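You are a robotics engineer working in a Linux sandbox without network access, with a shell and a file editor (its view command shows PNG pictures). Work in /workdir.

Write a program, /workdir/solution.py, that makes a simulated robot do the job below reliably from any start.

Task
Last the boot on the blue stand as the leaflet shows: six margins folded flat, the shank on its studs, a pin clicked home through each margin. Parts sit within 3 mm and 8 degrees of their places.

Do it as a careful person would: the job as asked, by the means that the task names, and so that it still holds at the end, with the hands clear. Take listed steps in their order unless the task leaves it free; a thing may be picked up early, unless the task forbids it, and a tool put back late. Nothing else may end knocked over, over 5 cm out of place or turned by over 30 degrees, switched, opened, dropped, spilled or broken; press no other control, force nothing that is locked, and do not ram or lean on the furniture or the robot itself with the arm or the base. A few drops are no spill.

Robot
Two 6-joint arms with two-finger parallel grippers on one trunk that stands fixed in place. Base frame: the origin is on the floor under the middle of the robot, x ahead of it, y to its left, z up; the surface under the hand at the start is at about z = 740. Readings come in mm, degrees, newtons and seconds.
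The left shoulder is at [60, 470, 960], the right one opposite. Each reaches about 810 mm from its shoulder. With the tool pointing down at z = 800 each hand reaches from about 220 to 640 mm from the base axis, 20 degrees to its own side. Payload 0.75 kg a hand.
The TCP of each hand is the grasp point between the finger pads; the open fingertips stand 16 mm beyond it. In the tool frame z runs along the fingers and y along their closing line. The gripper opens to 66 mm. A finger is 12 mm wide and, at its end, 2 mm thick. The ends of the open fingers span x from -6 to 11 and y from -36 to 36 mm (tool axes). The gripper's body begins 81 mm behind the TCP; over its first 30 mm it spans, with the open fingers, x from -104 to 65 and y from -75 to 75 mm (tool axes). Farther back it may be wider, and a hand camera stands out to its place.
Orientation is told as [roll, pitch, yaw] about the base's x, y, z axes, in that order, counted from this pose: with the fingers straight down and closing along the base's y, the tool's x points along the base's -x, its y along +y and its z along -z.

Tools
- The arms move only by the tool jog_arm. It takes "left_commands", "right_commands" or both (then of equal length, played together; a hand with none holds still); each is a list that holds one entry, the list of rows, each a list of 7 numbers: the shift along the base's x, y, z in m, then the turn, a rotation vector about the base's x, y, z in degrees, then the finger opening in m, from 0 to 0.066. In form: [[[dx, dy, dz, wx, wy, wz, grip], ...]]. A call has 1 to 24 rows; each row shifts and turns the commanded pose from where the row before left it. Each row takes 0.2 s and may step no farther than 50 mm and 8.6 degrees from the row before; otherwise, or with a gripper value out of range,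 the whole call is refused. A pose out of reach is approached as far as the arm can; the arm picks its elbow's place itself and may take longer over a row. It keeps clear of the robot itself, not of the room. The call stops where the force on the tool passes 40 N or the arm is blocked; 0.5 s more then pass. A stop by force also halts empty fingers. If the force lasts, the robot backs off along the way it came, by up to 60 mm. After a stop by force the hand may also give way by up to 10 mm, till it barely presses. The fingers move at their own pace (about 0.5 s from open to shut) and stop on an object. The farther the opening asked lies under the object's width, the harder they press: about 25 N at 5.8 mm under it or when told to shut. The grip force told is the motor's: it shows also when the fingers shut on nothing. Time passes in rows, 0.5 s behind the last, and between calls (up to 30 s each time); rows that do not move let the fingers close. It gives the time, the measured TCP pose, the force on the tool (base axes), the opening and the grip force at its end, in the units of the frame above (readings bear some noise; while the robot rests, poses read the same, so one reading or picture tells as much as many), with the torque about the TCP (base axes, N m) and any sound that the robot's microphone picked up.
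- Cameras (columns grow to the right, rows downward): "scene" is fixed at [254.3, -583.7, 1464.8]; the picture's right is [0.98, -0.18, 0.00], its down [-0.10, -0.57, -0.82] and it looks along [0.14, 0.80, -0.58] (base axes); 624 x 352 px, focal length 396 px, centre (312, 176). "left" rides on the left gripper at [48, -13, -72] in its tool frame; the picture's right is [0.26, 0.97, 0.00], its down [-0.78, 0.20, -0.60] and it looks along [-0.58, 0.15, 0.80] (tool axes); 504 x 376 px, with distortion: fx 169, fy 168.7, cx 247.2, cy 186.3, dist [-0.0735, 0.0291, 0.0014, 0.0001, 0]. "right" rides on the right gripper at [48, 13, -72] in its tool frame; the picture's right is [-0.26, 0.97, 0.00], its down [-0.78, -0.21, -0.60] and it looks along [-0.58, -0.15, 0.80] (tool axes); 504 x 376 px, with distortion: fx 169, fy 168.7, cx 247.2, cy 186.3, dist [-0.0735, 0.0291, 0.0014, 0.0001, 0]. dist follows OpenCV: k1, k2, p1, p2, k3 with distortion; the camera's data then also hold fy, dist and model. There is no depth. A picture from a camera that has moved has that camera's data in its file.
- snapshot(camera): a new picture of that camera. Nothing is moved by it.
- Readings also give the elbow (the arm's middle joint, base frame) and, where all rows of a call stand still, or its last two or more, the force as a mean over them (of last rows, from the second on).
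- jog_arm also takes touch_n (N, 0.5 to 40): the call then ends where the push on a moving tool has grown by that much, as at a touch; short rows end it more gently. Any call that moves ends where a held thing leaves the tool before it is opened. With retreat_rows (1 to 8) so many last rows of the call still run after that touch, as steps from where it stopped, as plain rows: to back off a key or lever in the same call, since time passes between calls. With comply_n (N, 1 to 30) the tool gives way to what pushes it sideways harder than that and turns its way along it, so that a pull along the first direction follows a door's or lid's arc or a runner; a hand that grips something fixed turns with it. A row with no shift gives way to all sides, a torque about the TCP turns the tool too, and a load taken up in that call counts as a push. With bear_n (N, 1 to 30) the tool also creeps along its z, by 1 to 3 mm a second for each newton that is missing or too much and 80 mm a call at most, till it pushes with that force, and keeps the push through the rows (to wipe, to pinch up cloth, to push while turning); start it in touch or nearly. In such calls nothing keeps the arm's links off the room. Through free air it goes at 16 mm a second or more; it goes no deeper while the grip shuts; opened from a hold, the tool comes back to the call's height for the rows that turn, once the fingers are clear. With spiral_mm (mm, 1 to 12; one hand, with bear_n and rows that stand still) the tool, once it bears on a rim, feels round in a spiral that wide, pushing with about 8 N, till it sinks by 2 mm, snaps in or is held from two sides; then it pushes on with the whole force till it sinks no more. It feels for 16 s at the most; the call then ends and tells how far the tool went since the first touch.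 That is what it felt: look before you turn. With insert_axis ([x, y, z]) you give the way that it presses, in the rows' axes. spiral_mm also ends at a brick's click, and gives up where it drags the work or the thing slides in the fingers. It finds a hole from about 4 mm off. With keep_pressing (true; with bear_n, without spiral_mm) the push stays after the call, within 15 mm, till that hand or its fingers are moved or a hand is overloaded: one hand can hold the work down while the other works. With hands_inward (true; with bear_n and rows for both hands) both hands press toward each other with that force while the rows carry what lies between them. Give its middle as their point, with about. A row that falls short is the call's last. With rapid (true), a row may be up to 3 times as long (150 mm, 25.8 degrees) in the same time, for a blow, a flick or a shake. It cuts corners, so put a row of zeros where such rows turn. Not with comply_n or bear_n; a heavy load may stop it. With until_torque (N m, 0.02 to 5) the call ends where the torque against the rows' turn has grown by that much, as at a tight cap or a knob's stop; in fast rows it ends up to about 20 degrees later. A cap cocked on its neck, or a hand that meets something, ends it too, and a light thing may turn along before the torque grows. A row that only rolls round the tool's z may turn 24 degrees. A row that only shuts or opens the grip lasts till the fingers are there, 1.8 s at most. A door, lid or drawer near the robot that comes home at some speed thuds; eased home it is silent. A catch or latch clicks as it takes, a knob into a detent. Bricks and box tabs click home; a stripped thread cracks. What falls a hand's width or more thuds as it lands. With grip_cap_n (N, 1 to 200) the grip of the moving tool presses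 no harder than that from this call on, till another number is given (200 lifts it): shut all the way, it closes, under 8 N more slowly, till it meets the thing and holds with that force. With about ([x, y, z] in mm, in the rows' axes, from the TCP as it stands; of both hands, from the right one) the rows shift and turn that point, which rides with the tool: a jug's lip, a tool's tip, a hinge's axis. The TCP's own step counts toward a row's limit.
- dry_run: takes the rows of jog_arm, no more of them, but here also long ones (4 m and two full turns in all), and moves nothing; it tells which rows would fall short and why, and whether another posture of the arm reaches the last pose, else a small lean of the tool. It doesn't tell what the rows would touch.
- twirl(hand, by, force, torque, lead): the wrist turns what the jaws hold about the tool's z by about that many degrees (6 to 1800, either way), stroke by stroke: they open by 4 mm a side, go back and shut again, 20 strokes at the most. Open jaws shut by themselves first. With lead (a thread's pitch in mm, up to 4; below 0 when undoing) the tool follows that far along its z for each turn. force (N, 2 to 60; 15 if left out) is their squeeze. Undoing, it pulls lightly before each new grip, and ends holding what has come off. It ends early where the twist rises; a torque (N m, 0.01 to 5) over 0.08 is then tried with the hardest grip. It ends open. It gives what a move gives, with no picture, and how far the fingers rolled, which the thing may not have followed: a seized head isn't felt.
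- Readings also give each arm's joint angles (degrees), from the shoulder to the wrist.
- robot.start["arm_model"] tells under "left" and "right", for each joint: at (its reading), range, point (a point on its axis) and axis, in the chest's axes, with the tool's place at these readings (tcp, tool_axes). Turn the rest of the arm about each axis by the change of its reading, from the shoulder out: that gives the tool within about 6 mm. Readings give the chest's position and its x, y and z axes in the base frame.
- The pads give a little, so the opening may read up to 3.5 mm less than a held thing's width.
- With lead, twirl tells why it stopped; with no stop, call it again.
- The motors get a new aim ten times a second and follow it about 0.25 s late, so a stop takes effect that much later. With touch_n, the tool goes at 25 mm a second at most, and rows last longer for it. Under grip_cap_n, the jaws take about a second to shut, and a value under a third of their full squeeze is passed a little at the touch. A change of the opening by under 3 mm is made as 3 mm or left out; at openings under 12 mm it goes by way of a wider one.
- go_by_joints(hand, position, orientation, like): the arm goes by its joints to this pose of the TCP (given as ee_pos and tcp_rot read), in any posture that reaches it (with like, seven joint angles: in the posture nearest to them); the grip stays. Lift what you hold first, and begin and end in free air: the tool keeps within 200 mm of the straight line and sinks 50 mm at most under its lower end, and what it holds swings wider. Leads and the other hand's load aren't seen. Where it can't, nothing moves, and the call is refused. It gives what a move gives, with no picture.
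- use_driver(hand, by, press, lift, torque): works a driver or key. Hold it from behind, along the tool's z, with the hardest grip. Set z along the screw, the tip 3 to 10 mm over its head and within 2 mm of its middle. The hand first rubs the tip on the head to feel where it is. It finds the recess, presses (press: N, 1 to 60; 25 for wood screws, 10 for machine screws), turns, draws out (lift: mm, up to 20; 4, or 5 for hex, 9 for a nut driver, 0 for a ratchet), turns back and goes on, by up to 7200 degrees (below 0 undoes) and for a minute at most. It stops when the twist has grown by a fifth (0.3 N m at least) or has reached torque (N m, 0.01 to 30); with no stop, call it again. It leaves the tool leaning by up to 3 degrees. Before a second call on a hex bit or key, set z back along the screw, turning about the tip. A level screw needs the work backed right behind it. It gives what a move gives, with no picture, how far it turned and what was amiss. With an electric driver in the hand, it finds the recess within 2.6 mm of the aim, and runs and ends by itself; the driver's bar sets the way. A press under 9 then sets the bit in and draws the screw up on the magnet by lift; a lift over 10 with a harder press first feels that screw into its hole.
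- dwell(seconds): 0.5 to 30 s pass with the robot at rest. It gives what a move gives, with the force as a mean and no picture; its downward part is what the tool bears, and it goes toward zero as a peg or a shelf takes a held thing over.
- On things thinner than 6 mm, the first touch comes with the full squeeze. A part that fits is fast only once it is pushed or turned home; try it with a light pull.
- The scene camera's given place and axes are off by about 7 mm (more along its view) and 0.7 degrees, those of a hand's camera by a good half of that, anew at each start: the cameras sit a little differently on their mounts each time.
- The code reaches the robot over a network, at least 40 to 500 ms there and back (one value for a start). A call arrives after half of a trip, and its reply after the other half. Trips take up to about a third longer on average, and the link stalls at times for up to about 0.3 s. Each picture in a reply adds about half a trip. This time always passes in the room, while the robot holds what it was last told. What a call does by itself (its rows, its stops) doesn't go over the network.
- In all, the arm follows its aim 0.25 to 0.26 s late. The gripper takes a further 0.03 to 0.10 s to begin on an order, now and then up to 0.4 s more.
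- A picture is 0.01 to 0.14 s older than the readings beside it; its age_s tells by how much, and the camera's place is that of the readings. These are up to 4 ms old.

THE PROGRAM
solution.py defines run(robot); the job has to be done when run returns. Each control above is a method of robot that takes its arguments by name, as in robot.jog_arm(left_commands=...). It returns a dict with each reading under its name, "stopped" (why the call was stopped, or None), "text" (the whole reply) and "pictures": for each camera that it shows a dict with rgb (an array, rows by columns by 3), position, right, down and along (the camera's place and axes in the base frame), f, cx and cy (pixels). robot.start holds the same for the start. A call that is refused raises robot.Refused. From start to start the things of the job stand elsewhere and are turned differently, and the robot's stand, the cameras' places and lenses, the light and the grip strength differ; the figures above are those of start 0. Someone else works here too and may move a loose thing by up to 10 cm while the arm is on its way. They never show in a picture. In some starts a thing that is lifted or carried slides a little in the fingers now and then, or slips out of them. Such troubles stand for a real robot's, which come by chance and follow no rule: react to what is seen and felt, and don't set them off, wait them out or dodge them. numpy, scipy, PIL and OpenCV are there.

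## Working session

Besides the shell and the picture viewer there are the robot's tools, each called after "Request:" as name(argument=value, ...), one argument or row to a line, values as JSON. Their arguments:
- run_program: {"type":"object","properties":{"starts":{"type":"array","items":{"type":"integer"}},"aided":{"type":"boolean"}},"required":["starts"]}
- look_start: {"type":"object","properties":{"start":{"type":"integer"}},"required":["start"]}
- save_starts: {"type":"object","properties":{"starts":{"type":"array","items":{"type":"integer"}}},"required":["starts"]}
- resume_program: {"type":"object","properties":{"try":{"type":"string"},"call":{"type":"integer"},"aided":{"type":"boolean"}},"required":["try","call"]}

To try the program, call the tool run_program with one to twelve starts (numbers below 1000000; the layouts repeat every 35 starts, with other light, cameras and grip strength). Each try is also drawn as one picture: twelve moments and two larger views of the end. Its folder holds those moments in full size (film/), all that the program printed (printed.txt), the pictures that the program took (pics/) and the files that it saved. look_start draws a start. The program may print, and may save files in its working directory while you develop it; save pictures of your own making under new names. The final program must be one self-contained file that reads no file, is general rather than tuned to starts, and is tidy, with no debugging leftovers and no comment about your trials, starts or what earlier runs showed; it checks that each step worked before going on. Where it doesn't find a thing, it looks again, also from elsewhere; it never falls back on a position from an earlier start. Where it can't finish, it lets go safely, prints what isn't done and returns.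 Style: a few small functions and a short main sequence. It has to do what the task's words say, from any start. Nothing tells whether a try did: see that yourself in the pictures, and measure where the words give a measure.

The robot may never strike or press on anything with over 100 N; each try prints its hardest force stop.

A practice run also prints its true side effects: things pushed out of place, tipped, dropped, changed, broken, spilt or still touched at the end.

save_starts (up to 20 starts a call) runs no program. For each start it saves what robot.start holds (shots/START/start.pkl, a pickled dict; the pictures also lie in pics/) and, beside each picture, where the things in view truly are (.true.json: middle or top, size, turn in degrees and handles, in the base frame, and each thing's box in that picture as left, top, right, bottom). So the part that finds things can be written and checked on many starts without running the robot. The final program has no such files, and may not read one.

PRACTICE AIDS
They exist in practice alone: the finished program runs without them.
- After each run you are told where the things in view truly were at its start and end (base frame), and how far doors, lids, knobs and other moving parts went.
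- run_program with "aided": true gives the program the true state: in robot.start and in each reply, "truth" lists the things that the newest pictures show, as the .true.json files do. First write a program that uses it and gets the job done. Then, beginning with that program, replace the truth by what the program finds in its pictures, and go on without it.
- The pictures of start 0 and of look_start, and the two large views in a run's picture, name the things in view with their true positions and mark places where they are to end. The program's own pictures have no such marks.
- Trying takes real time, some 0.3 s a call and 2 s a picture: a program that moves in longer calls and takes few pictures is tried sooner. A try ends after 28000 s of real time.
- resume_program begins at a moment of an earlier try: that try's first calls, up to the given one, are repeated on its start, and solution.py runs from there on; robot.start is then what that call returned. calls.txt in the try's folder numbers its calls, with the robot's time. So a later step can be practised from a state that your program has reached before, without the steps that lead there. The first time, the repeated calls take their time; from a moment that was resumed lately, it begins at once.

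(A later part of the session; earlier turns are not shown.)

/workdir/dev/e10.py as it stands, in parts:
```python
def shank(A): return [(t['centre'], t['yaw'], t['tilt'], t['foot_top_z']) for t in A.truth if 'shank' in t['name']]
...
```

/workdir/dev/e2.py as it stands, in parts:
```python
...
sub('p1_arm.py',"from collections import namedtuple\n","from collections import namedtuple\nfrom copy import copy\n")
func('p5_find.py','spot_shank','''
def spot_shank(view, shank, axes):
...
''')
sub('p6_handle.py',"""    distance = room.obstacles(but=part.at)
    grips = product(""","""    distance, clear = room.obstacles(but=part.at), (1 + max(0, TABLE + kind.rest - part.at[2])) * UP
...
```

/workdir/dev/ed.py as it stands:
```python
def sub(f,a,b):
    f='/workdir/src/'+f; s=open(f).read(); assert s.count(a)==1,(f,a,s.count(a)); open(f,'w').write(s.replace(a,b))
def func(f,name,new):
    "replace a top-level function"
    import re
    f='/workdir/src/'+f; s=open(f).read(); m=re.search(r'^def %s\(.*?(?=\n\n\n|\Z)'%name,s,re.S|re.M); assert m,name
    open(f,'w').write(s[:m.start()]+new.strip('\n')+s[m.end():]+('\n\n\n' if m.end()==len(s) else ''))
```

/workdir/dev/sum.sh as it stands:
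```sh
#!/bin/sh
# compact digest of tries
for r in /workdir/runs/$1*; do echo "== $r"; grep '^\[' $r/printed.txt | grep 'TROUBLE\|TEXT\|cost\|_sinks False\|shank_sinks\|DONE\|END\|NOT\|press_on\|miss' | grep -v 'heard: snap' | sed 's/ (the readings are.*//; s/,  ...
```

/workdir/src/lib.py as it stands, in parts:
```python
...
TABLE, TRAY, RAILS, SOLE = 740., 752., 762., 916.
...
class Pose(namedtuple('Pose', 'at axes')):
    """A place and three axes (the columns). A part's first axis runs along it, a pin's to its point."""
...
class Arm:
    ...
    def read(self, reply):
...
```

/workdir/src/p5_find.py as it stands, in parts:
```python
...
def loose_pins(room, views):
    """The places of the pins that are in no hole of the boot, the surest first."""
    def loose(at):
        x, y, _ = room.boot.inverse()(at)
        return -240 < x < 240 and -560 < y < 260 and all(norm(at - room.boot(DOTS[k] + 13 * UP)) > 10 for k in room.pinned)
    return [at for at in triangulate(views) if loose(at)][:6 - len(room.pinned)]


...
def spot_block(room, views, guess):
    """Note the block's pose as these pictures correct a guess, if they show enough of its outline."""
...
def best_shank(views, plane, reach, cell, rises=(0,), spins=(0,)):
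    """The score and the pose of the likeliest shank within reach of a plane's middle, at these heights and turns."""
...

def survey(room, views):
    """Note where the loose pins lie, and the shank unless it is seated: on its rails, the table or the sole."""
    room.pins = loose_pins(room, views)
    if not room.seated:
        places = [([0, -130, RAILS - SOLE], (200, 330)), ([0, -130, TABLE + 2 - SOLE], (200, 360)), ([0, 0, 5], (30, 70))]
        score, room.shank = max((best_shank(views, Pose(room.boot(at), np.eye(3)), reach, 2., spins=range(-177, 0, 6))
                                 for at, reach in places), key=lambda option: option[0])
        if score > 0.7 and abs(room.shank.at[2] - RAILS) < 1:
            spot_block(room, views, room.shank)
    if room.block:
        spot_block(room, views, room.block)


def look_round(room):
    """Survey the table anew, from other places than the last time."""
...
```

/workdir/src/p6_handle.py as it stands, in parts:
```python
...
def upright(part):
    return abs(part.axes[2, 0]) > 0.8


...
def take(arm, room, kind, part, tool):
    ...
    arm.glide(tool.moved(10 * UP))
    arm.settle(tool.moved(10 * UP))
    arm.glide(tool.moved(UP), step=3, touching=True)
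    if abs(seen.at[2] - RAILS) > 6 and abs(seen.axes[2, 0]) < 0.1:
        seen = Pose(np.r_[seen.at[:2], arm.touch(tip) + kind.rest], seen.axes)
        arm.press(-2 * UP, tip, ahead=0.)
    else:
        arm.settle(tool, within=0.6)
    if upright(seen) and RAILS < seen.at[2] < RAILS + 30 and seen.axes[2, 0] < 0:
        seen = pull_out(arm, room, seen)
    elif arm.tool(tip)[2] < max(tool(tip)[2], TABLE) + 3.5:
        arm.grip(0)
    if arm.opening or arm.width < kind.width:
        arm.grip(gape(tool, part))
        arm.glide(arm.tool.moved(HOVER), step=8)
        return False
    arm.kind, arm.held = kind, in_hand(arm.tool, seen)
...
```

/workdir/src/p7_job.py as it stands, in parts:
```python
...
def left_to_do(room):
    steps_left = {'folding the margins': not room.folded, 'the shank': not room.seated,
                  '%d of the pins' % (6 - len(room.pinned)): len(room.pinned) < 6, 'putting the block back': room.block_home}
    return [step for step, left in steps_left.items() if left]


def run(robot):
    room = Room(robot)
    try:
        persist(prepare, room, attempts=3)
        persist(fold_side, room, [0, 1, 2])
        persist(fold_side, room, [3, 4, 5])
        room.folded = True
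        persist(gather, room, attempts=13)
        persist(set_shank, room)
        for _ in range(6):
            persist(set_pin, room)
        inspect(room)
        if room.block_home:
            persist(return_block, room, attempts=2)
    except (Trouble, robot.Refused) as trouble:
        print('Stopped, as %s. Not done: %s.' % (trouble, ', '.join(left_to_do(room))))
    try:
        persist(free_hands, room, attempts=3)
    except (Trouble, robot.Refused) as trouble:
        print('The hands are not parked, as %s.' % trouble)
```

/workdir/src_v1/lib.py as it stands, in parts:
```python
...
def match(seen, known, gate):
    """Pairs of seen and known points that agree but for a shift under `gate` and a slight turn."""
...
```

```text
[594 1064s] TEXT ['heard: snap']
[595 1065s]   depth -1.1
[595 1065s] pin_sinks True h-91 t54 from [-0.6  0. ] to [0.2 1.3] 6:8.0 9:5.7 12:3.7 15:2.2 18:1.9 21:1.5 24:-2.3 21:-2.3
[604 1080s] final [[24.2, 0.1, 12.5], [20.7, 52.8, 12.3], [-23.9, 0.1, 12.6], [-20.2, 52.7, 14.0], [27.4, -52.7, 12.3], [-28.6, -54.6, 11.2]]
[609 1089s] DONE
[609 1089s] END real 680 s, cpu 42 s, 91 pictures

start 707: the program ran to its end; ended at 1064 s after 626 calls; force stops 0; side effects: none; picture: runs/039_start707/film.png
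truly, at the start (base frame, mm): steel shank middle [543.0, -20.0, 762.0], turned -90.0 degrees; red lasting pin middle [425.0, 85.0, 746.0], turned 159.0 degrees; red lasting pin middle [505.0, 37.0, 750.0], turned 152.0 degrees; red lasting pin middle [582.0, -171.0, 746.0], turned 27.0 degrees; red lasting pin middle [402.0, -119.0, 746.0], turned -115.0 degrees; red lasting pin middle [338.0, 94.0, 746.0], turned -78.0 degrees; red lasting pin middle [466.0, -105.0, 746.0], turned -136.0 degrees; near ball margin middle [474.0, 171.0, 926.0], turned to 77.9 degrees (shut 0.0, open 80.0); near waist margin middle [480.0, 224.0, 926.0], turned to 75.9 degrees (shut 0.0, open 80.0); near heel margin middle [484.0, 277.0, 926.0], turned to 77.1 degrees (shut 0.0, open 80.0); far ball margin middle [550.0, 171.0, 926.0], turned to 76.6 degrees (shut 0.0, open 80.0); far waist margin middle [546.0, 224.0, 926.0], turned to 74.1 degrees (shut 0.0, open 80.0); far heel margin middle [542.0, 277.0, 926.0], turned to 74.5 degrees (shut 0.0, open 80.0); pin block middle [498.0, -20.0, 750.0], turned -90.0 degrees; orange heel lift middle [510.0, -270.0, 744.0], turned -88.0 degrees; brown heel lift middle [419.0, -360.0, 744.0], turned -100.0 degrees
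truly, at the end (base frame, mm): steel shank middle [513.0, 243.0, 919.0], turned -90.0 degrees; red lasting pin middle [533.0, 277.0, 923.0], turned 55.0 degrees; red lasting pin middle [489.0, 224.0, 923.0], turned 35.0 degrees; red lasting pin middle [493.0, 277.0, 923.0], turned 102.0 degrees; red lasting pin middle [537.0, 224.0, 923.0], turned 79.0 degrees; red lasting pin middle [540.0, 171.0, 923.0], turned 104.0 degrees; red lasting pin middle [484.0, 171.0, 923.0], turned 103.0 degrees; near heel margin middle [491.0, 277.0, 917.0], turned to -0.0 degrees (shut 0.0, open 80.0); press bar middle [388.0, -545.0, 746.0], turned -90.0 degrees; far heel margin middle [535.0, 277.0, 917.0], turned to -0.0 degrees (shut 0.0, open 80.0); near waist margin middle [487.0, 223.0, 917.0], turned to -0.0 degrees (shut 0.0, open 80.0); brown heel lift middle [419.0, -360.0, 744.0], turned -100.0 degrees; far waist margin middle [539.0, 223.0, 917.0], turned to -0.0 degrees (shut 0.0, open 80.0); near ball margin middle [482.0, 171.0, 917.0], turned to -0.0 degrees (shut 0.0, open 80.0); far ball margin middle [543.0, 171.0, 917.0], turned to -0.0 degrees (shut 0.0, open 80.0); orange heel lift middle [419.0, -730.0, 744.0], turned -83.0 degrees
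truly, parts that move: near ball margin turns from 0 (shut) to 80 (open) degrees: 77.9 at the start, -0 to 77.9 on the way, -0 at the end; near waist margin turns from 0 (shut) to 80 (open) degrees: 75.9 at the start, -0 to 75.9 on the way, -0 at the end; near heel margin turns from 0 (shut) to 80 (open) degrees: 77.1 at the start, -0 to 77.1 on the way, -0 at the end; far ball margin turns from 0 (shut) to 80 (open) degrees: 76.6 at the start, -0 to 76.6 on the way, -0 at the end; far waist margin turns from 0 (shut) to 80 (open) degrees: 74.1 at the start, -0 to 74.1 on the way, -0 at the end; far heel margin turns from 0 (shut) to 80 (open) degrees: 74.5 at the start, -0 to 74.5 on the way, -0 at the end
, 746.0] y130.0 t90
[599 1027s] spot_pin v87 by [4.5 0.3 0. ] at [490.7 279.  952.8] TRUE [494.0, 276.0, 954.0] y102.0 t2
[609 1037s] spot_pin v88 by [ 0.  -0.2 -0. ] at [489.8 279.1 925.9] TRUE [493.0, 277.0, 927.0] y102.0 t1
[610 1038s] TEXT ['heard: snap']
[611 1039s]   depth -1.3
[611 1039s] pin_sinks True h-89 t55 from [-0.  -0.9] to [ 0.1 -0.7] 6:5.2 9:3.4 12:2.7 15:-1.2 15:-1.3
[620 1053s] final [[24.0, -0.1, 11.9], [-24.0, -0.3, 12.4], [-19.7, 52.6, 12.4], [19.7, 52.3, 13.9], [-28.8, -54.2, 11.6], [26.7, -52.3, 12.3]]
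[626 1064s] DONE
[626 1064s] END real 666 s, cpu 41 s, 92 pictures

start 708: the program ran to its end; ended at 1167 s after 586 calls; force stops 0; side effects: none; picture: runs/039_start708/film.png
truly, at the start (base frame, mm): steel shank middle [493.0, -70.0, 762.0], turned -90.0 degrees; red lasting pin middle [279.0, -31.0, 746.0], turned 91.0 degrees; red lasting pin middle [574.0, -39.0, 746.0], turned 35.0 degrees; red lasting pin middle [318.0, -104.0, 746.0], turned -103.0 degrees; red lasting pin middle [374.0, -154.0, 746.0], turned -37.0 degrees; red lasting pin middle [577.0, -124.0, 746.0], turned 44.0 degrees; red lasting pin middle [527.0, -167.0, 746.0], turned -125.0 degrees; near ball margin middle [424.0, 121.0, 926.0], turned to 77.9 degrees (shut 0.0, open 80.0); near waist margin middle [430.0, 174.0, 926.0], turned to 75.9 degrees (shut 0.0, open 80.0); near heel margin middle [434.0, 227.0, 926.0], turned to 77.1 degrees (shut 0.0, open 80.0); far ball margin middle [500.0, 121.0, 926.0], turned to 76.6 degrees (shut 0.0, open 80.0); far waist margin middle [496.0, 174.0, 926.0], turned to 74.1 degrees (shut 0.0, open 80.0); far heel margin middle [492.0, 227.0, 926.0], turned to 74.5 degrees (shut 0.0, open 80.0); pin block middle [448.0, -70.0, 750.0], turned -90.0 degrees
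truly, at the end (base frame, mm): steel shank middle [464.0, 194.0, 919.0], turned -90.0 degrees; red lasting pin middle [490.0, 121.0, 923.0], turned 99.0 degrees; red lasting pin middle [483.0, 226.0, 923.0], turned 101.0 degrees; red lasting pin middle [487.0, 174.0, 923.0], turned 92.0 degrees; red lasting pin middle [434.0, 121.0, 923.0], turned 78.0 degrees; red lasting pin middle [443.0, 227.0, 923.0], turned 83.0 degrees; red lasting pin middle [439.0, 174.0, 923.0], turned 58.0 degrees; near heel margin middle [441.0, 227.0, 917.0], turned to -0.0 degrees (shut 0.0, open 80.0); brown heel lift middle [369.0, -410.0, 744.0], turned -100.0 degrees; orange flannel middle [404.0, 559.0, 759.0], its own corners [[318.0, 555.0, 741.0], [412.0, 491.0, 742.0], [508.0, 558.0, 742.0], [342.0, 647.0, 745.0]], 30% lying open; press bar middle [338.0, -595.0, 746.0], turned -90.0 degrees; far heel margin middle [485.0, 227.0, 917.0], turned to -0.0 degrees (shut 0.0, open 80.0); near waist margin middle [437.0, 173.0, 917.0], turned to -0.0 degrees (shut 0.0, open 80.0); orange heel lift middle [460.0, -320.0, 744.0], turned -88.0 degrees; far waist margin middle [489.0, 173.0, 917.0], turned to -0.0 degrees (shut 0.0, open 80.0); cream heel lift middle [550.0, -411.0, 744.0], turned -100.0 degrees
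truly, parts that move: near ball margin turns from 0 (shut) to 80 (open) degrees: 77.9 at the start, -0 to 77.9 on the way, -0 at the end; near waist margin turns from 0 (shut) to 80 (open) degrees: 75.9 at the start, -0 to 75.9 on the way, -0 at the end; near heel margin turns from 0 (shut) to 80 (open) degrees: 77.1 at the start, -0 to 77.1 on the way, -0 at the end; far ball margin turns from 0 (shut) to 80 (open) degrees: 76.6 at the start, -0 to 76.6 on the way, -0 at the end; far waist margin turns from 0 (shut) to 80 (open) degrees: 74.1 at the start, -0 to 74.1 on the way, -0 at the end; far heel margin turns from 0 (shut) to 80 (open) degrees: 74.5 at the start, -0 to 74.5 on the way, -0 at the end
 746.0] y-30.0 t90
[556 1120s] spot_pin v83 by [-0.5  0.3  0. ] at [438.5 228.1 956.1] TRUE [443.0, 225.0, 957.0] y84.0 t1
[569 1135s] spot_pin v84 by [ 0.  -0.2 -0. ] at [438.2 229.7 925.9] TRUE [443.0, 227.0, 927.0] y84.0 t1
[570 1137s] TEXT ['heard: snap']
[571 1138s]   depth -1.5
[571 1138s] pin_sinks True h-90 t55 from [-0.4  0.6] to [-0.1  0.8] 6:6.3 9:4.2 12:2.7 15:-1.4 15:-1.5
[580 1154s] final [[20.3, 51.8, 12.5], [24.3, -0.8, 12.2], [-24.2, -0.4, 12.5], [-20.1, 52.7, 13.2], [-28.8, -54.9, 10.8], [26.9, -53.2, 12.3]]
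[586 1167s] DONE
[586 1167s] END real 702 s, cpu 40 s, 88 pictures

start 710: the program ran to its end; ended at 1001 s after 576 calls; force stops 0; side effects: none; picture: runs/039_start710/film.png
truly, at the start (base frame, mm): steel shank middle [493.0, -70.0, 762.0], turned -90.0 degrees; red lasting pin middle [292.0, 126.0, 746.0], turned -141.0 degrees; red lasting pin middle [402.0, -150.0, 746.0], turned 13.0 degrees; red lasting pin middle [392.0, -212.0, 746.0], turned 13.0 degrees; red lasting pin middle [360.0, -92.0, 746.0], turned -36.0 degrees; red lasting pin middle [380.0, 72.0, 746.0], turned -153.0 degrees; red lasting pin middle [582.0, -56.0, 746.0], turned 104.0 degrees; near ball margin middle [424.0, 121.0, 926.0], turned to 77.9 degrees (shut 0.0, open 80.0); near waist margin middle [430.0, 174.0, 926.0], turned to 75.9 degrees (shut 0.0, open 80.0); near heel margin middle [434.0, 227.0, 926.0], turned to 77.1 degrees (shut 0.0, open 80.0); far ball margin middle [500.0, 121.0, 926.0], turned to 76.6 degrees (shut 0.0, open 80.0); far waist margin middle [496.0, 174.0, 926.0], turned to 74.1 degrees (shut 0.0, open 80.0); far heel margin middle [492.0, 227.0, 926.0], turned to 74.5 degrees (shut 0.0, open 80.0); pin block middle [448.0, -70.0, 750.0], turned -90.0 degrees; orange heel lift middle [460.0, -320.0, 744.0], turned -88.0 degrees; brown heel lift middle [369.0, -410.0, 744.0], turned -100.0 degrees
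truly, at the end (base frame, mm): steel shank middle [464.0, 194.0, 919.0], turned -90.0 degrees; red lasting pin middle [490.0, 121.0, 923.0], turned 82.0 degrees; red lasting pin middle [443.0, 227.0, 923.0], turned 74.0 degrees; red lasting pin middle [439.0, 174.0, 923.0], turned 104.0 degrees; red lasting pin middle [483.0, 227.0, 923.0], turned 96.0 degrees; red lasting pin middle [434.0, 121.0, 923.0], turned 80.0 degrees; red lasting pin middle [487.0, 174.0, 923.0], turned 81.0 degrees; near heel margin middle [441.0, 227.0, 917.0], turned to -0.0 degrees (shut 0.0, open 80.0); far heel margin middle [485.0, 227.0, 917.0], turned to -0.0 degrees (shut 0.0, open 80.0); near waist margin middle [437.0, 173.0, 917.0], turned to -0.0 degrees (shut 0.0, open 80.0); brown heel lift middle [369.0, -410.0, 744.0], turned -100.0 degrees; press bar middle [338.0, -595.0, 746.0], turned -90.0 degrees; far waist margin middle [489.0, 173.0, 917.0], turned to -0.0 degrees (shut 0.0, open 80.0); near ball margin middle [432.0, 121.0, 917.0], turned to -0.0 degrees (shut 0.0, open 80.0); orange heel lift middle [460.0, -320.0, 744.0], turned -88.0 degrees; far ball margin middle [493.0, 121.0, 917.0], turned to -0.0 degrees (shut 0.0, open 80.0)
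truly, parts that move: near ball margin turns from 0 (shut) to 80 (open) degrees: 77.9 at the start, -0 to 77.9 on the way, -0 at the end; near waist margin turns from 0 (shut) to 80 (open) degrees: 75.9 at the start, -0 to 75.9 on the way, -0 at the end; near heel margin turns from 0 (shut) to 80 (open) degrees: 77.1 at the start, -0 to 77.1 on the way, -0 at the end; far ball margin turns from 0 (shut) to 80 (open) degrees: 76.6 at the start, -0 to 76.6 on the way, -0 at the end; far waist margin turns from 0 (shut) to 80 (open) degrees: 74.1 at the start, -0 to 74.1 on the way, -0 at the end; far heel margin turns from 0 (shut) to 80 (open) degrees: 74.5 at the start, -0 to 74.5 on the way, -0 at the end

[545 958s] spot_pin v79 by [-0.2  0.   0. ] at [436.6 228.1 959.2] TRUE [442.0, 224.0, 959.0] y75.0 t1
[556 969s] spot_pin v80 by [ 0.5 -0.5 -0. ] at [436.3 230.7 927.8] TRUE [443.0, 227.0, 928.0] y74.0 t2
[561 975s] TEXT ['heard: snap']
[562 976s]   depth -1.1
[562 976s] pin_sinks True h-92 t56 from [0.  1.2] to [0.3 1.3] 6:8.2 9:6.1 12:5.0 15:4.8 18:4.3 21:3.4 24:3.1 27:-0.6 21:-0.6
[571 991s] final [[20.7, 52.1, 12.4], [23.6, -0.3, 12.4], [-24.0, -0.4, 13.4], [-20.7, 52.7, 14.4], [26.8, -52.7, 12.6], [-28.5, -55.0, 11.5]]
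[576 1001s] DONE
[576 1001s] END real 634 s, cpu 38 s, 84 pictures

start 711: the program ran to its end; ended at 1488 s after 728 calls; force stops 0; side effects: none; picture: runs/039_start711/film.png
truly, at the start (base frame, mm): steel shank middle [493.0, -70.0, 762.0], turned -90.0 degrees; red lasting pin middle [586.0, -40.0, 746.0], turned 105.0 degrees; red lasting pin middle [555.0, -93.0, 746.0], turned -63.0 degrees; red lasting pin middle [375.0, 70.0, 746.0], turned 138.0 degrees; red lasting pin middle [313.0, 22.0, 746.0], turned 9.0 degrees; red lasting pin middle [306.0, -105.0, 746.0], turned 174.0 degrees; red lasting pin middle [535.0, -200.0, 746.0], turned -179.0 degrees; near ball margin middle [424.0, 121.0, 926.0], turned to 77.9 degrees (shut 0.0, open 80.0); near waist margin middle [430.0, 174.0, 926.0], turned to 75.9 degrees (shut 0.0, open 80.0); near heel margin middle [434.0, 227.0, 926.0], turned to 77.1 degrees (shut 0.0, open 80.0); far ball margin middle [500.0, 121.0, 926.0], turned to 76.6 degrees (shut 0.0, open 80.0); far waist margin middle [496.0, 174.0, 926.0], turned to 74.1 degrees (shut 0.0, open 80.0); far heel margin middle [492.0, 227.0, 926.0], turned to 74.5 degrees (shut 0.0, open 80.0); pin block middle [448.0, -70.0, 750.0], turned -90.0 degrees; orange heel lift middle [460.0, -320.0, 744.0], turned -88.0 degrees
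truly, at the end (base frame, mm): steel shank middle [463.0, 194.0, 919.0], turned 90.0 degrees; red lasting pin middle [487.0, 174.0, 923.0], turned 79.0 degrees; red lasting pin middle [443.0, 226.0, 923.0], turned 125.0 degrees; red lasting pin middle [434.0, 121.0, 923.0], turned 102.0 degrees; red lasting pin middle [490.0, 121.0, 923.0], turned 78.0 degrees; red lasting pin middle [483.0, 227.0, 923.0], turned -98.0 degrees; red lasting pin middle [439.0, 174.0, 923.0], turned 103.0 degrees; near heel margin middle [441.0, 227.0, 917.0], turned to -0.0 degrees (shut 0.0, open 80.0); orange flannel middle [404.0, 559.0, 759.0], its own corners [[318.0, 555.0, 741.0], [412.0, 491.0, 742.0], [508.0, 558.0, 742.0], [342.0, 647.0, 745.0]], 30% lying open; far heel margin middle [485.0, 227.0, 917.0], turned to -0.0 degrees (shut 0.0, open 80.0); near waist margin middle [437.0, 173.0, 917.0], turned to -0.0 degrees (shut 0.0, open 80.0); brown heel lift middle [369.0, -410.0, 744.0], turned -100.0 degrees; press bar middle [338.0, -595.0, 746.0], turned -90.0 degrees; far waist margin middle [489.0, 173.0, 917.0], turned to -0.0 degrees (shut 0.0, open 80.0); near ball margin middle [432.0, 121.0, 917.0], turned to -0.0 degrees (shut 0.0, open 80.0); orange heel lift middle [460.0, -320.0, 744.0], turned -88.0 degrees
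truly, parts that move: near ball margin turns from 0 (shut) to 80 (open) degrees: 77.9 at the start, -0 to 77.9 on the way, -0 at the end; near waist margin turns from 0 (shut) to 80 (open) degrees: 75.9 at the start, -0 to 75.9 on the way, -0 at the end; near heel margin turns from 0 (shut) to 80 (open) degrees: 77.1 at the start, -0 to 77.1 on the way, -0 at the end; far ball margin turns from 0 (shut) to 80 (open) degrees: 76.6 at the start, -0 to 76.6 on the way, -0 at the end; far waist margin turns from 0 (shut) to 80 (open) degrees: 74.1 at the start, -0 to 74.1 on the way, -0 at the end; far heel margin turns from 0 (shut) to 80 (open) degrees: 74.5 at the start, -0 to 74.5 on the way, -0 at the end
98 1438s] spot_pin v106 by [ 1.  0. -0.] at [441.3 228.4 951.7] TRUE [444.0, 226.0, 952.0] y123.0 t1
[709 1452s] spot_pin v107 by [-0.2 -0.5 -0. ] at [439.5 229.3 927.6] TRUE [443.0, 226.0, 928.0] y125.0 t2
[713 1458s] TEXT ['heard: snap']
[714 1460s]   depth -1.1
[714 1460s] pin_sinks True h-90 t54 from [0.2 0.5] to [-0.2  1.3] 6:7.6 9:5.1 12:4.1 15:3.6 18:2.8 21:2.3 24:-1.4 21:-1.4
[723 1477s] final [[24.1, -0.2, 12.1], [20.7, 52.7, 12.0], [-23.7, -0.2, 12.3], [-19.9, 52.4, 13.3], [-28.7, -55.0, 11.5], [27.2, -53.1, 12.2]]
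[728 1488s] DONE
[728 1488s] END real 863 s, cpu 46 s, 111 pictures

start 712: the program ran to its end; ended at 1491 s after 718 calls; force stops 0; side effects: none; picture: runs/039_start712/film.png
truly, at the start (base frame, mm): steel shank middle [443.0, -20.0, 762.0], turned -90.0 degrees; red lasting pin middle [289.0, 163.0, 746.0], turned 158.0 degrees; red lasting pin middle [514.0, -17.0, 746.0], turned 94.0 degrees; red lasting pin middle [301.0, -75.0, 746.0], turned -44.0 degrees; red lasting pin middle [288.0, 69.0, 746.0], turned 20.0 degrees; red lasting pin middle [418.0, 38.0, 747.0], turned 110.0 degrees; red lasting pin middle [318.0, -177.0, 746.0], turned -125.0 degrees; near ball margin middle [374.0, 171.0, 926.0], turned to 77.9 degrees (shut 0.0, open 80.0); near waist margin middle [380.0, 224.0, 926.0], turned to 75.9 degrees (shut 0.0, open 80.0); far ball margin middle [450.0, 171.0, 926.0], turned to 76.6 degrees (shut 0.0, open 80.0); near heel margin middle [384.0, 277.0, 926.0], turned to 77.1 degrees (shut 0.0, open 80.0); far waist margin middle [446.0, 224.0, 926.0], turned to 74.1 degrees (shut 0.0, open 80.0); far heel margin middle [442.0, 277.0, 926.0], turned to 74.5 degrees (shut 0.0, open 80.0); pin block middle [398.0, -20.0, 750.0], turned -90.0 degrees; orange heel lift middle [410.0, -270.0, 744.0], turned -88.0 degrees; lasting leaflet middle [664.0, 129.0, 873.0], turned -86.0 degrees
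truly, at the end (base frame, mm): steel shank middle [413.0, 243.0, 919.0], turned 90.0 degrees; red lasting pin middle [440.0, 171.0, 923.0], turned 104.0 degrees; red lasting pin middle [393.0, 277.0, 923.0], turned 124.0 degrees; red lasting pin middle [437.0, 224.0, 923.0], turned 104.0 degrees; red lasting pin middle [384.0, 172.0, 923.0], turned -51.0 degrees; red lasting pin middle [389.0, 224.0, 923.0], turned 13.0 degrees; red lasting pin middle [433.0, 277.0, 923.0], turned 81.0 degrees; near heel margin middle [391.0, 277.0, 917.0], turned to -0.0 degrees (shut 0.0, open 80.0); far heel margin middle [435.0, 277.0, 917.0], turned to -0.0 degrees (shut 0.0, open 80.0); near waist margin middle [387.0, 223.0, 917.0], turned to -0.0 degrees (shut 0.0, open 80.0); press bar middle [288.0, -545.0, 746.0], turned -90.0 degrees; far waist margin middle [439.0, 223.0, 917.0], turned to -0.0 degrees (shut 0.0, open 80.0); brown heel lift middle [319.0, -360.0, 744.0], turned -100.0 degrees; near ball margin middle [382.0, 171.0, 917.0], turned to -0.0 degrees (shut 0.0, open 80.0); far ball margin middle [443.0, 171.0, 917.0], turned to -0.0 degrees (shut 0.0, open 80.0); orange heel lift middle [410.0, -270.0, 744.0], turned -88.0 degrees
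truly, parts that move: near ball margin turns from 0 (shut) to 80 (open) degrees: 77.9 at the start, -0 to 77.9 on the way, -0 at the end; near waist margin turns from 0 (shut) to 80 (open) degrees: 75.9 at the start, -0 to 75.9 on the way, -0 at the end; far ball margin turns from 0 (shut) to 80 (open) degrees: 76.6 at the start, -0 to 76.6 on the way, -0 at the end; near heel margin turns from 0 (shut) to 80 (open) degrees: 77.1 at the start, -0 to 77.1 on the way, -0 at the end; far waist margin turns from 0 (shut) to 80 (open) degrees: 74.1 at the start, -0 to 74.1 on the way, -0 at the end; far heel margin turns from 0 (shut) to 80 (open) degrees: 74.5 at the start, -0 to 74.5 on the way, -0 at the end
] y-171.0 t90
[692 1445s] spot_pin v104 by [0. 0. 0.] at [391.  276.1 955.4] TRUE [393.0, 274.0, 955.0] y124.0 t1
[700 1456s] spot_pin v105 by [ 0.3 -0.3 -0. ] at [391.2 278.2 926.5] TRUE [393.0, 277.0, 927.0] y124.0 t2
[702 1460s] TEXT ['heard: snap']
[703 1461s]   depth -0.7
[703 1461s] pin_sinks True h-90 t54 from [-0.   0.3] to [-0.3  0.6] 6:6.2 9:4.3 12:3.8 15:3.5 18:-0.3 18:-0.4
[712 1478s] final [[20.8, 52.5, 12.5], [24.1, -1.2, 12.2], [-24.0, -0.6, 12.2], [-29.2, -55.1, 9.4], [27.1, -53.9, 12.6], [-19.6, 52.5, 12.5]]
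[718 1491s] DONE
[718 1491s] END real 880 s, cpu 48 s, 109 pictures

start 713: the program ran to its end; ended at 1024 s after 598 calls; force stops 0; side effects: none; picture: runs/039_start713/film.png
truly, at the start (base frame, mm): steel shank middle [443.0, 30.0, 762.0], turned -90.0 degrees; red lasting pin middle [265.0, 95.0, 746.0], turned 114.0 degrees; red lasting pin middle [281.0, 214.0, 746.0], turned 103.0 degrees; red lasting pin middle [302.0, 140.0, 746.0], turned -18.0 degrees; red lasting pin middle [363.0, -125.0, 746.0], turned 73.0 degrees; red lasting pin middle [487.0, -93.0, 746.0], turned 105.0 degrees; red lasting pin middle [536.0, 67.0, 746.0], turned 6.0 degrees; near ball margin middle [374.0, 221.0, 926.0], turned to 77.9 degrees (shut 0.0, open 80.0); near waist margin middle [380.0, 274.0, 926.0], turned to 75.9 degrees (shut 0.0, open 80.0); far ball margin middle [450.0, 221.0, 926.0], turned to 76.6 degrees (shut 0.0, open 80.0); near heel margin middle [384.0, 327.0, 926.0], turned to 77.1 degrees (shut 0.0, open 80.0); far waist margin middle [446.0, 274.0, 926.0], turned to 74.1 degrees (shut 0.0, open 80.0); far heel margin middle [442.0, 327.0, 926.0], turned to 74.5 degrees (shut 0.0, open 80.0); pin block middle [398.0, 30.0, 750.0], turned -90.0 degrees; orange heel lift middle [410.0, -220.0, 744.0], turned -88.0 degrees; brown heel lift middle [319.0, -310.0, 744.0], turned -100.0 degrees
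truly, at the end (base frame, mm): steel shank middle [414.0, 293.0, 919.0], turned 90.0 degrees; red lasting pin middle [437.0, 274.0, 923.0], turned 78.0 degrees; red lasting pin middle [441.0, 221.0, 923.0], turned 103.0 degrees; red lasting pin middle [433.0, 327.0, 923.0], turned 79.0 degrees; red lasting pin middle [389.0, 274.0, 923.0], turned 92.0 degrees; red lasting pin middle [393.0, 327.0, 923.0], turned 97.0 degrees; red lasting pin middle [384.0, 222.0, 923.0], turned 32.0 degrees; near heel margin middle [391.0, 327.0, 917.0], turned to -0.0 degrees (shut 0.0, open 80.0); far heel margin middle [436.0, 327.0, 917.0], turned to -0.0 degrees (shut 0.0, open 80.0); near waist margin middle [387.0, 273.0, 917.0], turned to -0.0 degrees (shut 0.0, open 80.0); far waist margin middle [439.0, 273.0, 917.0], turned to -0.0 degrees (shut 0.0, open 80.0); near ball margin middle [382.0, 221.0, 917.0], turned to -0.0 degrees (shut 0.0, open 80.0); press bar middle [288.0, -495.0, 746.0], turned -90.0 degrees; far ball margin middle [443.0, 221.0, 917.0], turned to -0.0 degrees (shut 0.0, open 80.0); brown heel lift middle [319.0, -310.0, 744.0], turned -100.0 degrees; orange flannel middle [355.0, 659.0, 759.0], its own corners [[269.0, 655.0, 741.0], [362.0, 591.0, 742.0], [458.0, 658.0, 742.0], [292.0, 747.0, 745.0]], 30% lying open
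truly, parts that move: near ball margin turns from 0 (shut) to 80 (open) degrees: 77.9 at the start, -0 to 77.9 on the way, -0 at the end; near waist margin turns from 0 (shut) to 80 (open) degrees: 75.9 at the start, -0 to 75.9 on the way, -0 at the end; far ball margin turns from 0 (shut) to 80 (open) degrees: 76.6 at the start, -0 to 76.6 on the way, -0 at the end; near heel margin turns from 0 (shut) to 80 (open) degrees: 77.1 at the start, -0 to 77.1 on the way, -0 at the end; far waist margin turns from 0 (shut) to 80 (open) degrees: 74.1 at the start, -0 to 74.1 on the way, -0 at the end; far heel margin turns from 0 (shut) to 80 (open) degrees: 74.5 at the start, -0 to 74.5 on the way, -0 at the end
, 148.0, 746.0] y171.0 t90
[569 985s] spot_pin v92 by [1. 0. 0.] at [401.1 323.4 957. ] TRUE [394.0, 324.0, 957.0] y97.0 t1
[580 995s] spot_pin v93 by [ 0.2 -0.5  0. ] at [400.7 326.  927.1] TRUE [394.0, 327.0, 928.0] y97.0 t2
[582 998s] TEXT ['heard: snap']
[583 999s]   depth -0.4
[583 999s] pin_sinks True h-90 t55 from [0.7 0.4] to [0.4 0.6] 6:7.4 9:5.8 12:4.5 15:4.0 18:-0.1 18:-0.2
[592 1014s] final [[24.3, -0.6, 11.6], [-23.7, -0.9, 12.0], [20.5, 53.0, 12.0], [-29.1, -53.6, 11.7], [27.7, -53.5, 11.6], [-19.6, 53.2, 12.7]]
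[598 1024s] DONE
[598 1024s] END real 653 s, cpu 42 s, 97 pictures
```

```bash
cd /workdir && grep 'fold_side v28' runs/039*/printed.txt | cut -c6-100; dev/sum.sh 039 | grep 'TROUBLE\|TEXT\|NOT\|==\|press_on (True' | cut -c1-130; grep -c 'sinks False' runs/039*/printed.txt | tr '\n' ' '; ls runs/039_start700; head -c 600 runs/039_start700/calls.txt
```

```text
039_start700/printed.txt:[127 226s] fold_side v28 [-0.0, -0.0, -0.0, -0.0, -0.0, -0.0]
039_start701/printed.txt:[131 256s] fold_side v28 [-0.0, -0.0, -0.0, -0.0, -0.0, -0.0]
039_start703/printed.txt:[125 217s] fold_side v28 [-0.0, -0.0, -0.0, -0.0, -0.0, -0.0]
039_start704/printed.txt:[126 220s] fold_side v28 [-0.0, -0.0, -0.0, -0.0, -0.0, -0.0]
039_start705/printed.txt:[130 237s] fold_side v28 [-0.0, -0.0, -0.0, -0.0, -0.0, -0.0]
039_start706/printed.txt:[124 217s] fold_side v28 [-0.0, -0.0, -0.0, -0.0, -0.0, -0.0]
039_start707/printed.txt:[128 218s] fold_side v28 [-0.0, -0.0, -0.0, -0.0, -0.0, -0.0]
039_start708/printed.txt:[124 249s] fold_side v28 [-0.0, -0.0, -0.0, -0.0, -0.0, -0.0]
039_start710/printed.txt:[132 228s] fold_side v28 [-0.0, -0.0, -0.0, -0.0, -0.0, -0.0]
039_start711/printed.txt:[123 255s] fold_side v28 [-0.0, -0.0, -0.0, -0.0, -0.0, -0.0]
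039_start712/printed.txt:[120 244s] fold_side v28 [-0.0, -0.0, -0.0, -0.0, -0.0, -0.0]
039_start713/printed.txt:[126 215s] fold_side v28 [-0.0, -0.0, -0.0, -0.0, -0.0, -0.0]
== /workdir/runs/039_start700
== /workdir/runs/039_start701
[137 273s]   TROUBLE in locate_pin a pin is not plain to see
== /workdir/runs/039_start703
== /workdir/runs/039_start704
[505 879s]   TROUBLE in locate_pin a pin is not plain to see
== /workdir/runs/039_start705
[285 522s]   TROUBLE in locate_pin a pin is not plain to see
[340 637s] take NOT HELD right h103 t45
[361 688s] take NOT HELD right h-76 t-35
== /workdir/runs/039_start706
== /workdir/runs/039_start707
[476 799s] take NOT HELD right h53 t35
== /workdir/runs/039_start708
== /workdir/runs/039_start710
== /workdir/runs/039_start711
[353 731s]   TROUBLE in locate_pin a pin is not plain to see
[453 920s] press_on (True, np.float64(4.045715934924601))10:-4.0
== /workdir/runs/039_start712
[233 459s]   TROUBLE in locate_pin a pin is not plain to see
[566 1164s] take NOT HELD right h87 t35
== /workdir/runs/039_start713
[230 390s]   TROUBLE in spot_pin the pin is not where it was
runs/039_start700/printed.txt:2 runs/039_start701/printed.txt:3 runs/039_start703/printed.txt:0 runs/039_start704/printed.txt:6 runs/039_start705/printed.txt:1 runs/039_start706/printed.txt:0 runs/039_start707/printed.txt:0 runs/039_start708/printed.txt:0 runs/039_start710/printed.txt:0 runs/039_start711/printed.txt:1 runs/039_start712/printed.txt:2 runs/039_start713/printed.txt:0 calls.txt
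film
film.png
log.pkl
pics
printed.txt
solution.py
1 4.4 s jog_arm
2 6.5 s jog_arm
3 6.6 s snapshot
4 10.6 s jog_arm
5 10.8 s snapshot
6 14.4 s jog_arm
7 14.5 s snapshot
8 19.5 s jog_arm
9 19.7 s snapshot
10 22.7 s jog_arm
11 22.8 s snapshot
12 26.6 s jog_arm
13 26.8 s snapshot
14 31.4 s jog_arm
15 31.6 s snapshot
16 35.7 s jog_arm
17 35.9 s snapshot
18 38.4 s jog_arm
19 38.5 s snapshot
20 41.3 s jog_arm
21 41.5 s snapshot
22 44.4 s jog_arm
23 44.5 s snapshot
24 49.1 s jog_arm
25 49.3 s snapshot
26 52.9 s jog_arm
27 53.0 s snapshot
28 56.0 s jog_arm
29 56.1 s snapshot
30 58.9 s jog_arm
31 59.0 s snapshot
32 61.4 s jog_arm
33 61.6 s snapshot
34
```

View /workdir/runs/039_start711/film.png

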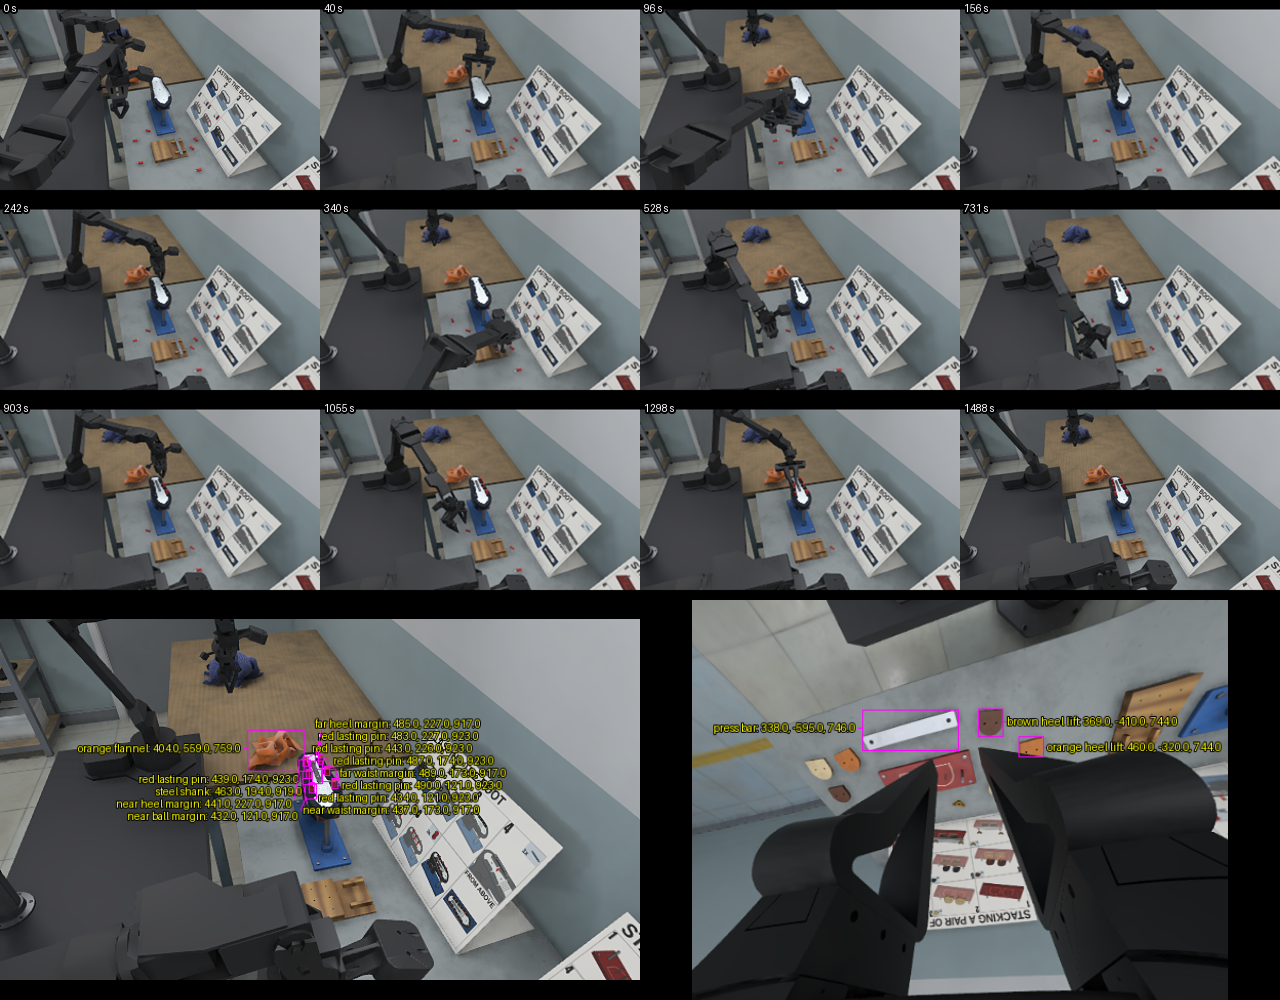

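```bash
cd /workdir && for f in runs/03[2-9]*/printed.txt; do grep -m3 'best_shank 10' $f | awk '{printf "%s ", $5}'; echo; done | sort -n | head -6; grep -l 'Traceback' runs/03[0-9]*/printed.txt; grep -l 'block None' runs/03[0-9]*/printed.txt
python - <<'E'
import ast,re,collections
s=open('/workdir/src/lib.py').read(); t=ast.parse(s)
names=collections.Counter(re.findall(r'[A-Za-z_]\w*',s))
for n in ast.walk(t):
    if isinstance(n,(ast.FunctionDef,ast.ClassDef)) and names[n.name]<2: print('unused',n.name)
    if isinstance(n,ast.Name) and isinstance(n.ctx,ast.Store) and names[n.id]<2: print('unused name',n.id)
    if isinstance(n,ast.alias) and names[n.asname or n.name]<2: print('unused import',n.name)
    if isinstance(n,ast.Attribute) and isinstance(n.ctx,ast.Store) and names[n.attr]<2: print('unused attr',n.attr)
for f in ast.walk(t):
    if isinstance(f,ast.FunctionDef):
        loads={n.id for n in ast.walk(f) if isinstance(n,ast.Name) and isinstance(n.ctx,ast.Load)}
        st={n.id for n in ast.walk(f) if isinstance(n,ast.Name) and isinstance(n.ctx,ast.Store)}|{a.arg for a in f.args.args}
        if st-loads-{'_','self'}: print(f.name,'unused locals',st-loads-{'_','self'})
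L=s.split('\n'); print(len(L),'lines; longest',max(map(len,L)),sum(len(l)>130 for l in L),'over 130')
print(sorted(((f.end_lineno-f.lineno+1,f.name) for f in ast.walk(t) if isinstance(f,ast.FunctionDef)),reverse=True)[:8])
print([i for i in range(len(L)-2) if not L[i] and not L[i+1] and not L[i+2]], repr(s[-60:]))
for i,l in enumerate(L):
    if re.match(r'(def|class|# ---)',l) and i>2 and L[i-1]=='' and L[i-2]!='' and not L[i-2].startswith('# ---'): print('one blank',i,l[:50])
    if re.match(r'(def|class|# ---)',l) and L[i-1]!='' and not L[i-1].startswith('#'): print('no blank',i,l[:50])
E
grep -n -i 'trial\|start [0-9]\|debug\|earlier\|layout\|todo' src/lib.py
```

```text
0.83 0.59 0.75 
0.85 0.54 0.60 
0.85 0.58 0.53 
0.86 0.61 0.77 
0.87 0.59 0.75 
0.88 0.60 0.66 
runs/035_start192/printed.txt
runs/035_start194/printed.txt
runs/035_start227/printed.txt
runs/036_start402/printed.txt
unused run
unused __call__
unused __mul__
1627 lines; longest 137 11 over 130
[(33, 'route'), (29, 'take'), (28, 'triangulate'), (28, 'seek'), (23, 'obstacles'), (22, 'red_blobs'), (20, 'run'), (20, 'rake')]
[] "        print('The hands are not parked, as %s.' % trouble)\n"
635:def from_above(target, earlier):
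636:    """Prefer steep views that differ from the earlier ones."""
637:    sights = np.array([unit(target - view.camera().at) for view in earlier]).reshape(-1, 3)
```

```bash
cd /workdir && for f in 037_start193 038_start613 038_start682 034_start114; do echo $f; grep 'best_shank 13' runs/$f/printed.txt | head -6 | cut -c12-80; done; echo; for f in runs/03[2-9]*/printed.txt; do grep -m3 'best_shank 10' $f | awk '{printf "%s ", $5}'; echo; done | awk '{print $1-$2, $1-$3, $2}' | sort -n | head -4; for f in runs/03[2-9]*/printed.txt; do grep -m3 'best_shank 10' $f | awk '{printf "%s ", $5}'; echo; done | awk '{print $1-$3}' | sort -n | head -4;  grep -h -A12 'Traceback' runs/036_start402/printed.txt runs/035_start194/printed.txt | grep -v '^  ' | head; grep -h 'Error\|Trouble:' runs/03[5-6]*/printed.txt
```

```text
037_start193
  best_shank 13 0.78 [503.5 -67.6 762. ] y-93 e0
  best_shank 13 0.59 [512.9 -73.6 742. ] y-99 e0
  best_shank 13 0.65 [473.1 226.1 921. ] y-87 e0
  best_shank 13 0.54 [468.1 212.6 762. ] y-93 e0
  best_shank 13 0.59 [467.8 206.6 742. ] y-93 e0
  best_shank 13 1.27 [472.7 198.2 921. ] y-93 e0
038_start613
  best_shank 13 1.00 [496.2 -69.3 762. ] y-93 e0
  best_shank 13 0.65 [520.3 370.4 742. ] y-105 e0
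  best_shank 13 0.69 [450.1 235.4 921. ] y-93 e0
  best_shank 13 1.01 [ 347.6 -153.4  762. ] y-81 e0
  best_shank 13 1.58 [ 353.1 -162.6  742. ] y-81 e0
  best_shank 13 0.66 [470.1 234.3 921. ] y-93 e0
038_start682
  best_shank 13 0.95 [509.2 -21.3 762. ] y-93 e0
  best_shank 13 0.59 [ 656.3 -114.6  742. ] y-99 e0
  best_shank 13 0.53 [509.7 244.7 921. ] y-87 e0
  best_shank 13 0.93 [509.2 -21.3 762. ] y-93 e0
  best_shank 13 0.57 [ 656.3 -114.6  742. ] y-99 e0
  best_shank 13 0.53 [531.9 201.8 921. ] y-87 e0
034_start114
  best_shank 13 0.58 [268.4  12.4 762. ] y-93 e0
  best_shank 13 0.70 [270.5  14.3 742. ] y-93 e0
  best_shank 13 1.15 [406.  295.4 921. ] y-93 e0

0.16 0.42 0.74
0.23 0.1 0.67
0.24 0.08 0.59
0.25 0.09 0.61
0.08
0.09
0.1
0.12
Traceback (most recent call last):
--
Traceback (most recent call last):
<run_path>.Trouble: the shank cannot serve as a rake
<run_path>.Trouble: the right hand gets no grip on the end of the shank
<run_path>.Trouble: the shank cannot serve as a rake
<run_path>.Trouble: the pin is not where it was
```

```bash
cd /workdir/dev && python - <<'E'
from ed import *
func('p5_find.py','survey','''
def survey(room, views):
    """Note where the loose pins lie, and the shank unless it is seated: on its rails, the table or the sole.
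    On the sole it has to show more plainly, since the margins' edges look like it."""
    room.pins = loose_pins(room, views)
    if not room.seated:
        places = [([0, -130, RAILS - SOLE], (200, 330)), ([0, -130, TABLE + 2 - SOLE], (200, 360)), ([0, 0, 5], (30, 70))]
        found = [best_shank(views, Pose(room.boot(at), np.eye(3)), reach, 2., spins=range(-177, 0, 6)) for at, reach in places]
        score, room.shank = max(found, key=lambda option: option[0] - 0.15 * (option[1].at[2] > SOLE))
        if score > 0.65 and abs(room.shank.at[2] - RAILS) < 1:
            spot_block(room, views, room.shank)
    if room.block:
        spot_block(room, views, room.block)
''')
sub('p6_handle.py',"if upright(seen) and RAILS <","if room.block and upright(seen) and RAILS <")
sub('p7_job.py','''    except (Trouble, robot.Refused) as trouble:
        print('Stopped, as %s. Not done: %s.' % (trouble, ', '.join(left_to_do(room))))''','''    except Exception as trouble:
        print('Stopped: %s. Not done: %s.' % (trouble, ', '.join(left_to_do(room)) or 'the last check'))''')
E
cd .. && ./mk.sh src/t2.py; awk 'length>128 {print FILENAME": "$0}' src/p*.py
```

```text
src/p1_arm.py:         """Let a point of the tool sink till it rests on something, but not far past the table's height. Gives its height there."""
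src/p2_room.py:     for rise, pull, aside in ((50, 0, 0), (110, 0, 0), (190, 0, 0), (20, 70, 0), (120, 90, 0), (240, 60, 0), (40, 0, 40), (40, 0, -40)):
src/p2_room.py:         options = (tool.moved([pull + more, aside, rise] @ np.array([inward, np.cross(UP, inward), UP])) for more in (0, 12, 25, 50, 90))
src/p3_see.py:         return np.stack([x * gain + 2 * p1 * x * y + p2 * (r + 2 * x * x), y * gain + p1 * (r + 2 * y * y) + 2 * p2 * x * y], -1)
src/p5_find.py:                                       max_nfev=30) for start in ((0, 0), (45, 0), (90, 0), (135, 0), (0, 85))), key=lambda fit: fit.cost)
src/p5_find.py:         poses = [seen * Pose(step * np.array([x, y, 0]), rz(0.6 * step * spin)) for x, y, spin in product(range(-4, 5), repeat=3)]
src/p5_find.py:         inner, outer = (np.array([pose(outline) for pose in poses]) for outline in (block_outline(-step - 1), block_outline(step + 1)))
src/p6_handle.py:     tools = [placed(TIP, at, attitude(*hold)) for at in spots.reshape(-1, 3) if norm(at - pin) > 20 and leverage(room, at, pin) > 0.45
src/p6_handle.py:     """Grip a pin that stands in the held-down block and pull steadily; let go if it stays or the block tips. Gives its new pose."""
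src/p6_handle.py:     """Cost and tool pose for laying the held part on a free spot, a roomy one if it can be, where the left hand gets a good grip."""
src/p6_handle.py:         if max(stretch(arm, tool), stretch(room.left, tool) - 130) < 590 and distance(part(around * share)).min() > kind.rest - 0.1:
src/p6_handle.py:         tool = placed(TIP, block([x, -36, -8] if way < 0 else [x, -132, -13]), attitude(bearing(-block.axes[:, 0]) + aside, tilt))
src/p6_handle.py:     _, tool = cheapest(((strain(arm, tool.moved(6 * UP), distance, 26), tool) for tool in tools), 'the shank cannot serve as a rake')
src/p6_handle.py:             yield cost + worth + (aside / 12) ** 2 + ((tilt - 60) / 6) ** 2 + ((24 - behind) / 4) ** 2, tool, pull + behind * way
src/p6_handle.py:     """Draw a pin nearer with three strokes side by side, as far as there is room for them and the rake stays firm in the grip."""
src/p7_job.py:                         for heading, tilt in product(range(-90, 46, 15), range(5, 36, 10))), 'the left hand does not reach the sole')
src/p7_job.py:     outside, over, down = (room.boot(HINGES[k] + ahead * inward + height * UP) for ahead, height in ((-15, 10), (6, 10), (12, 5)))
src/p7_job.py:     """Push harder and harder while the pin's point is deeper than it could be beside the hole, slides in the grip allowed for."""
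```

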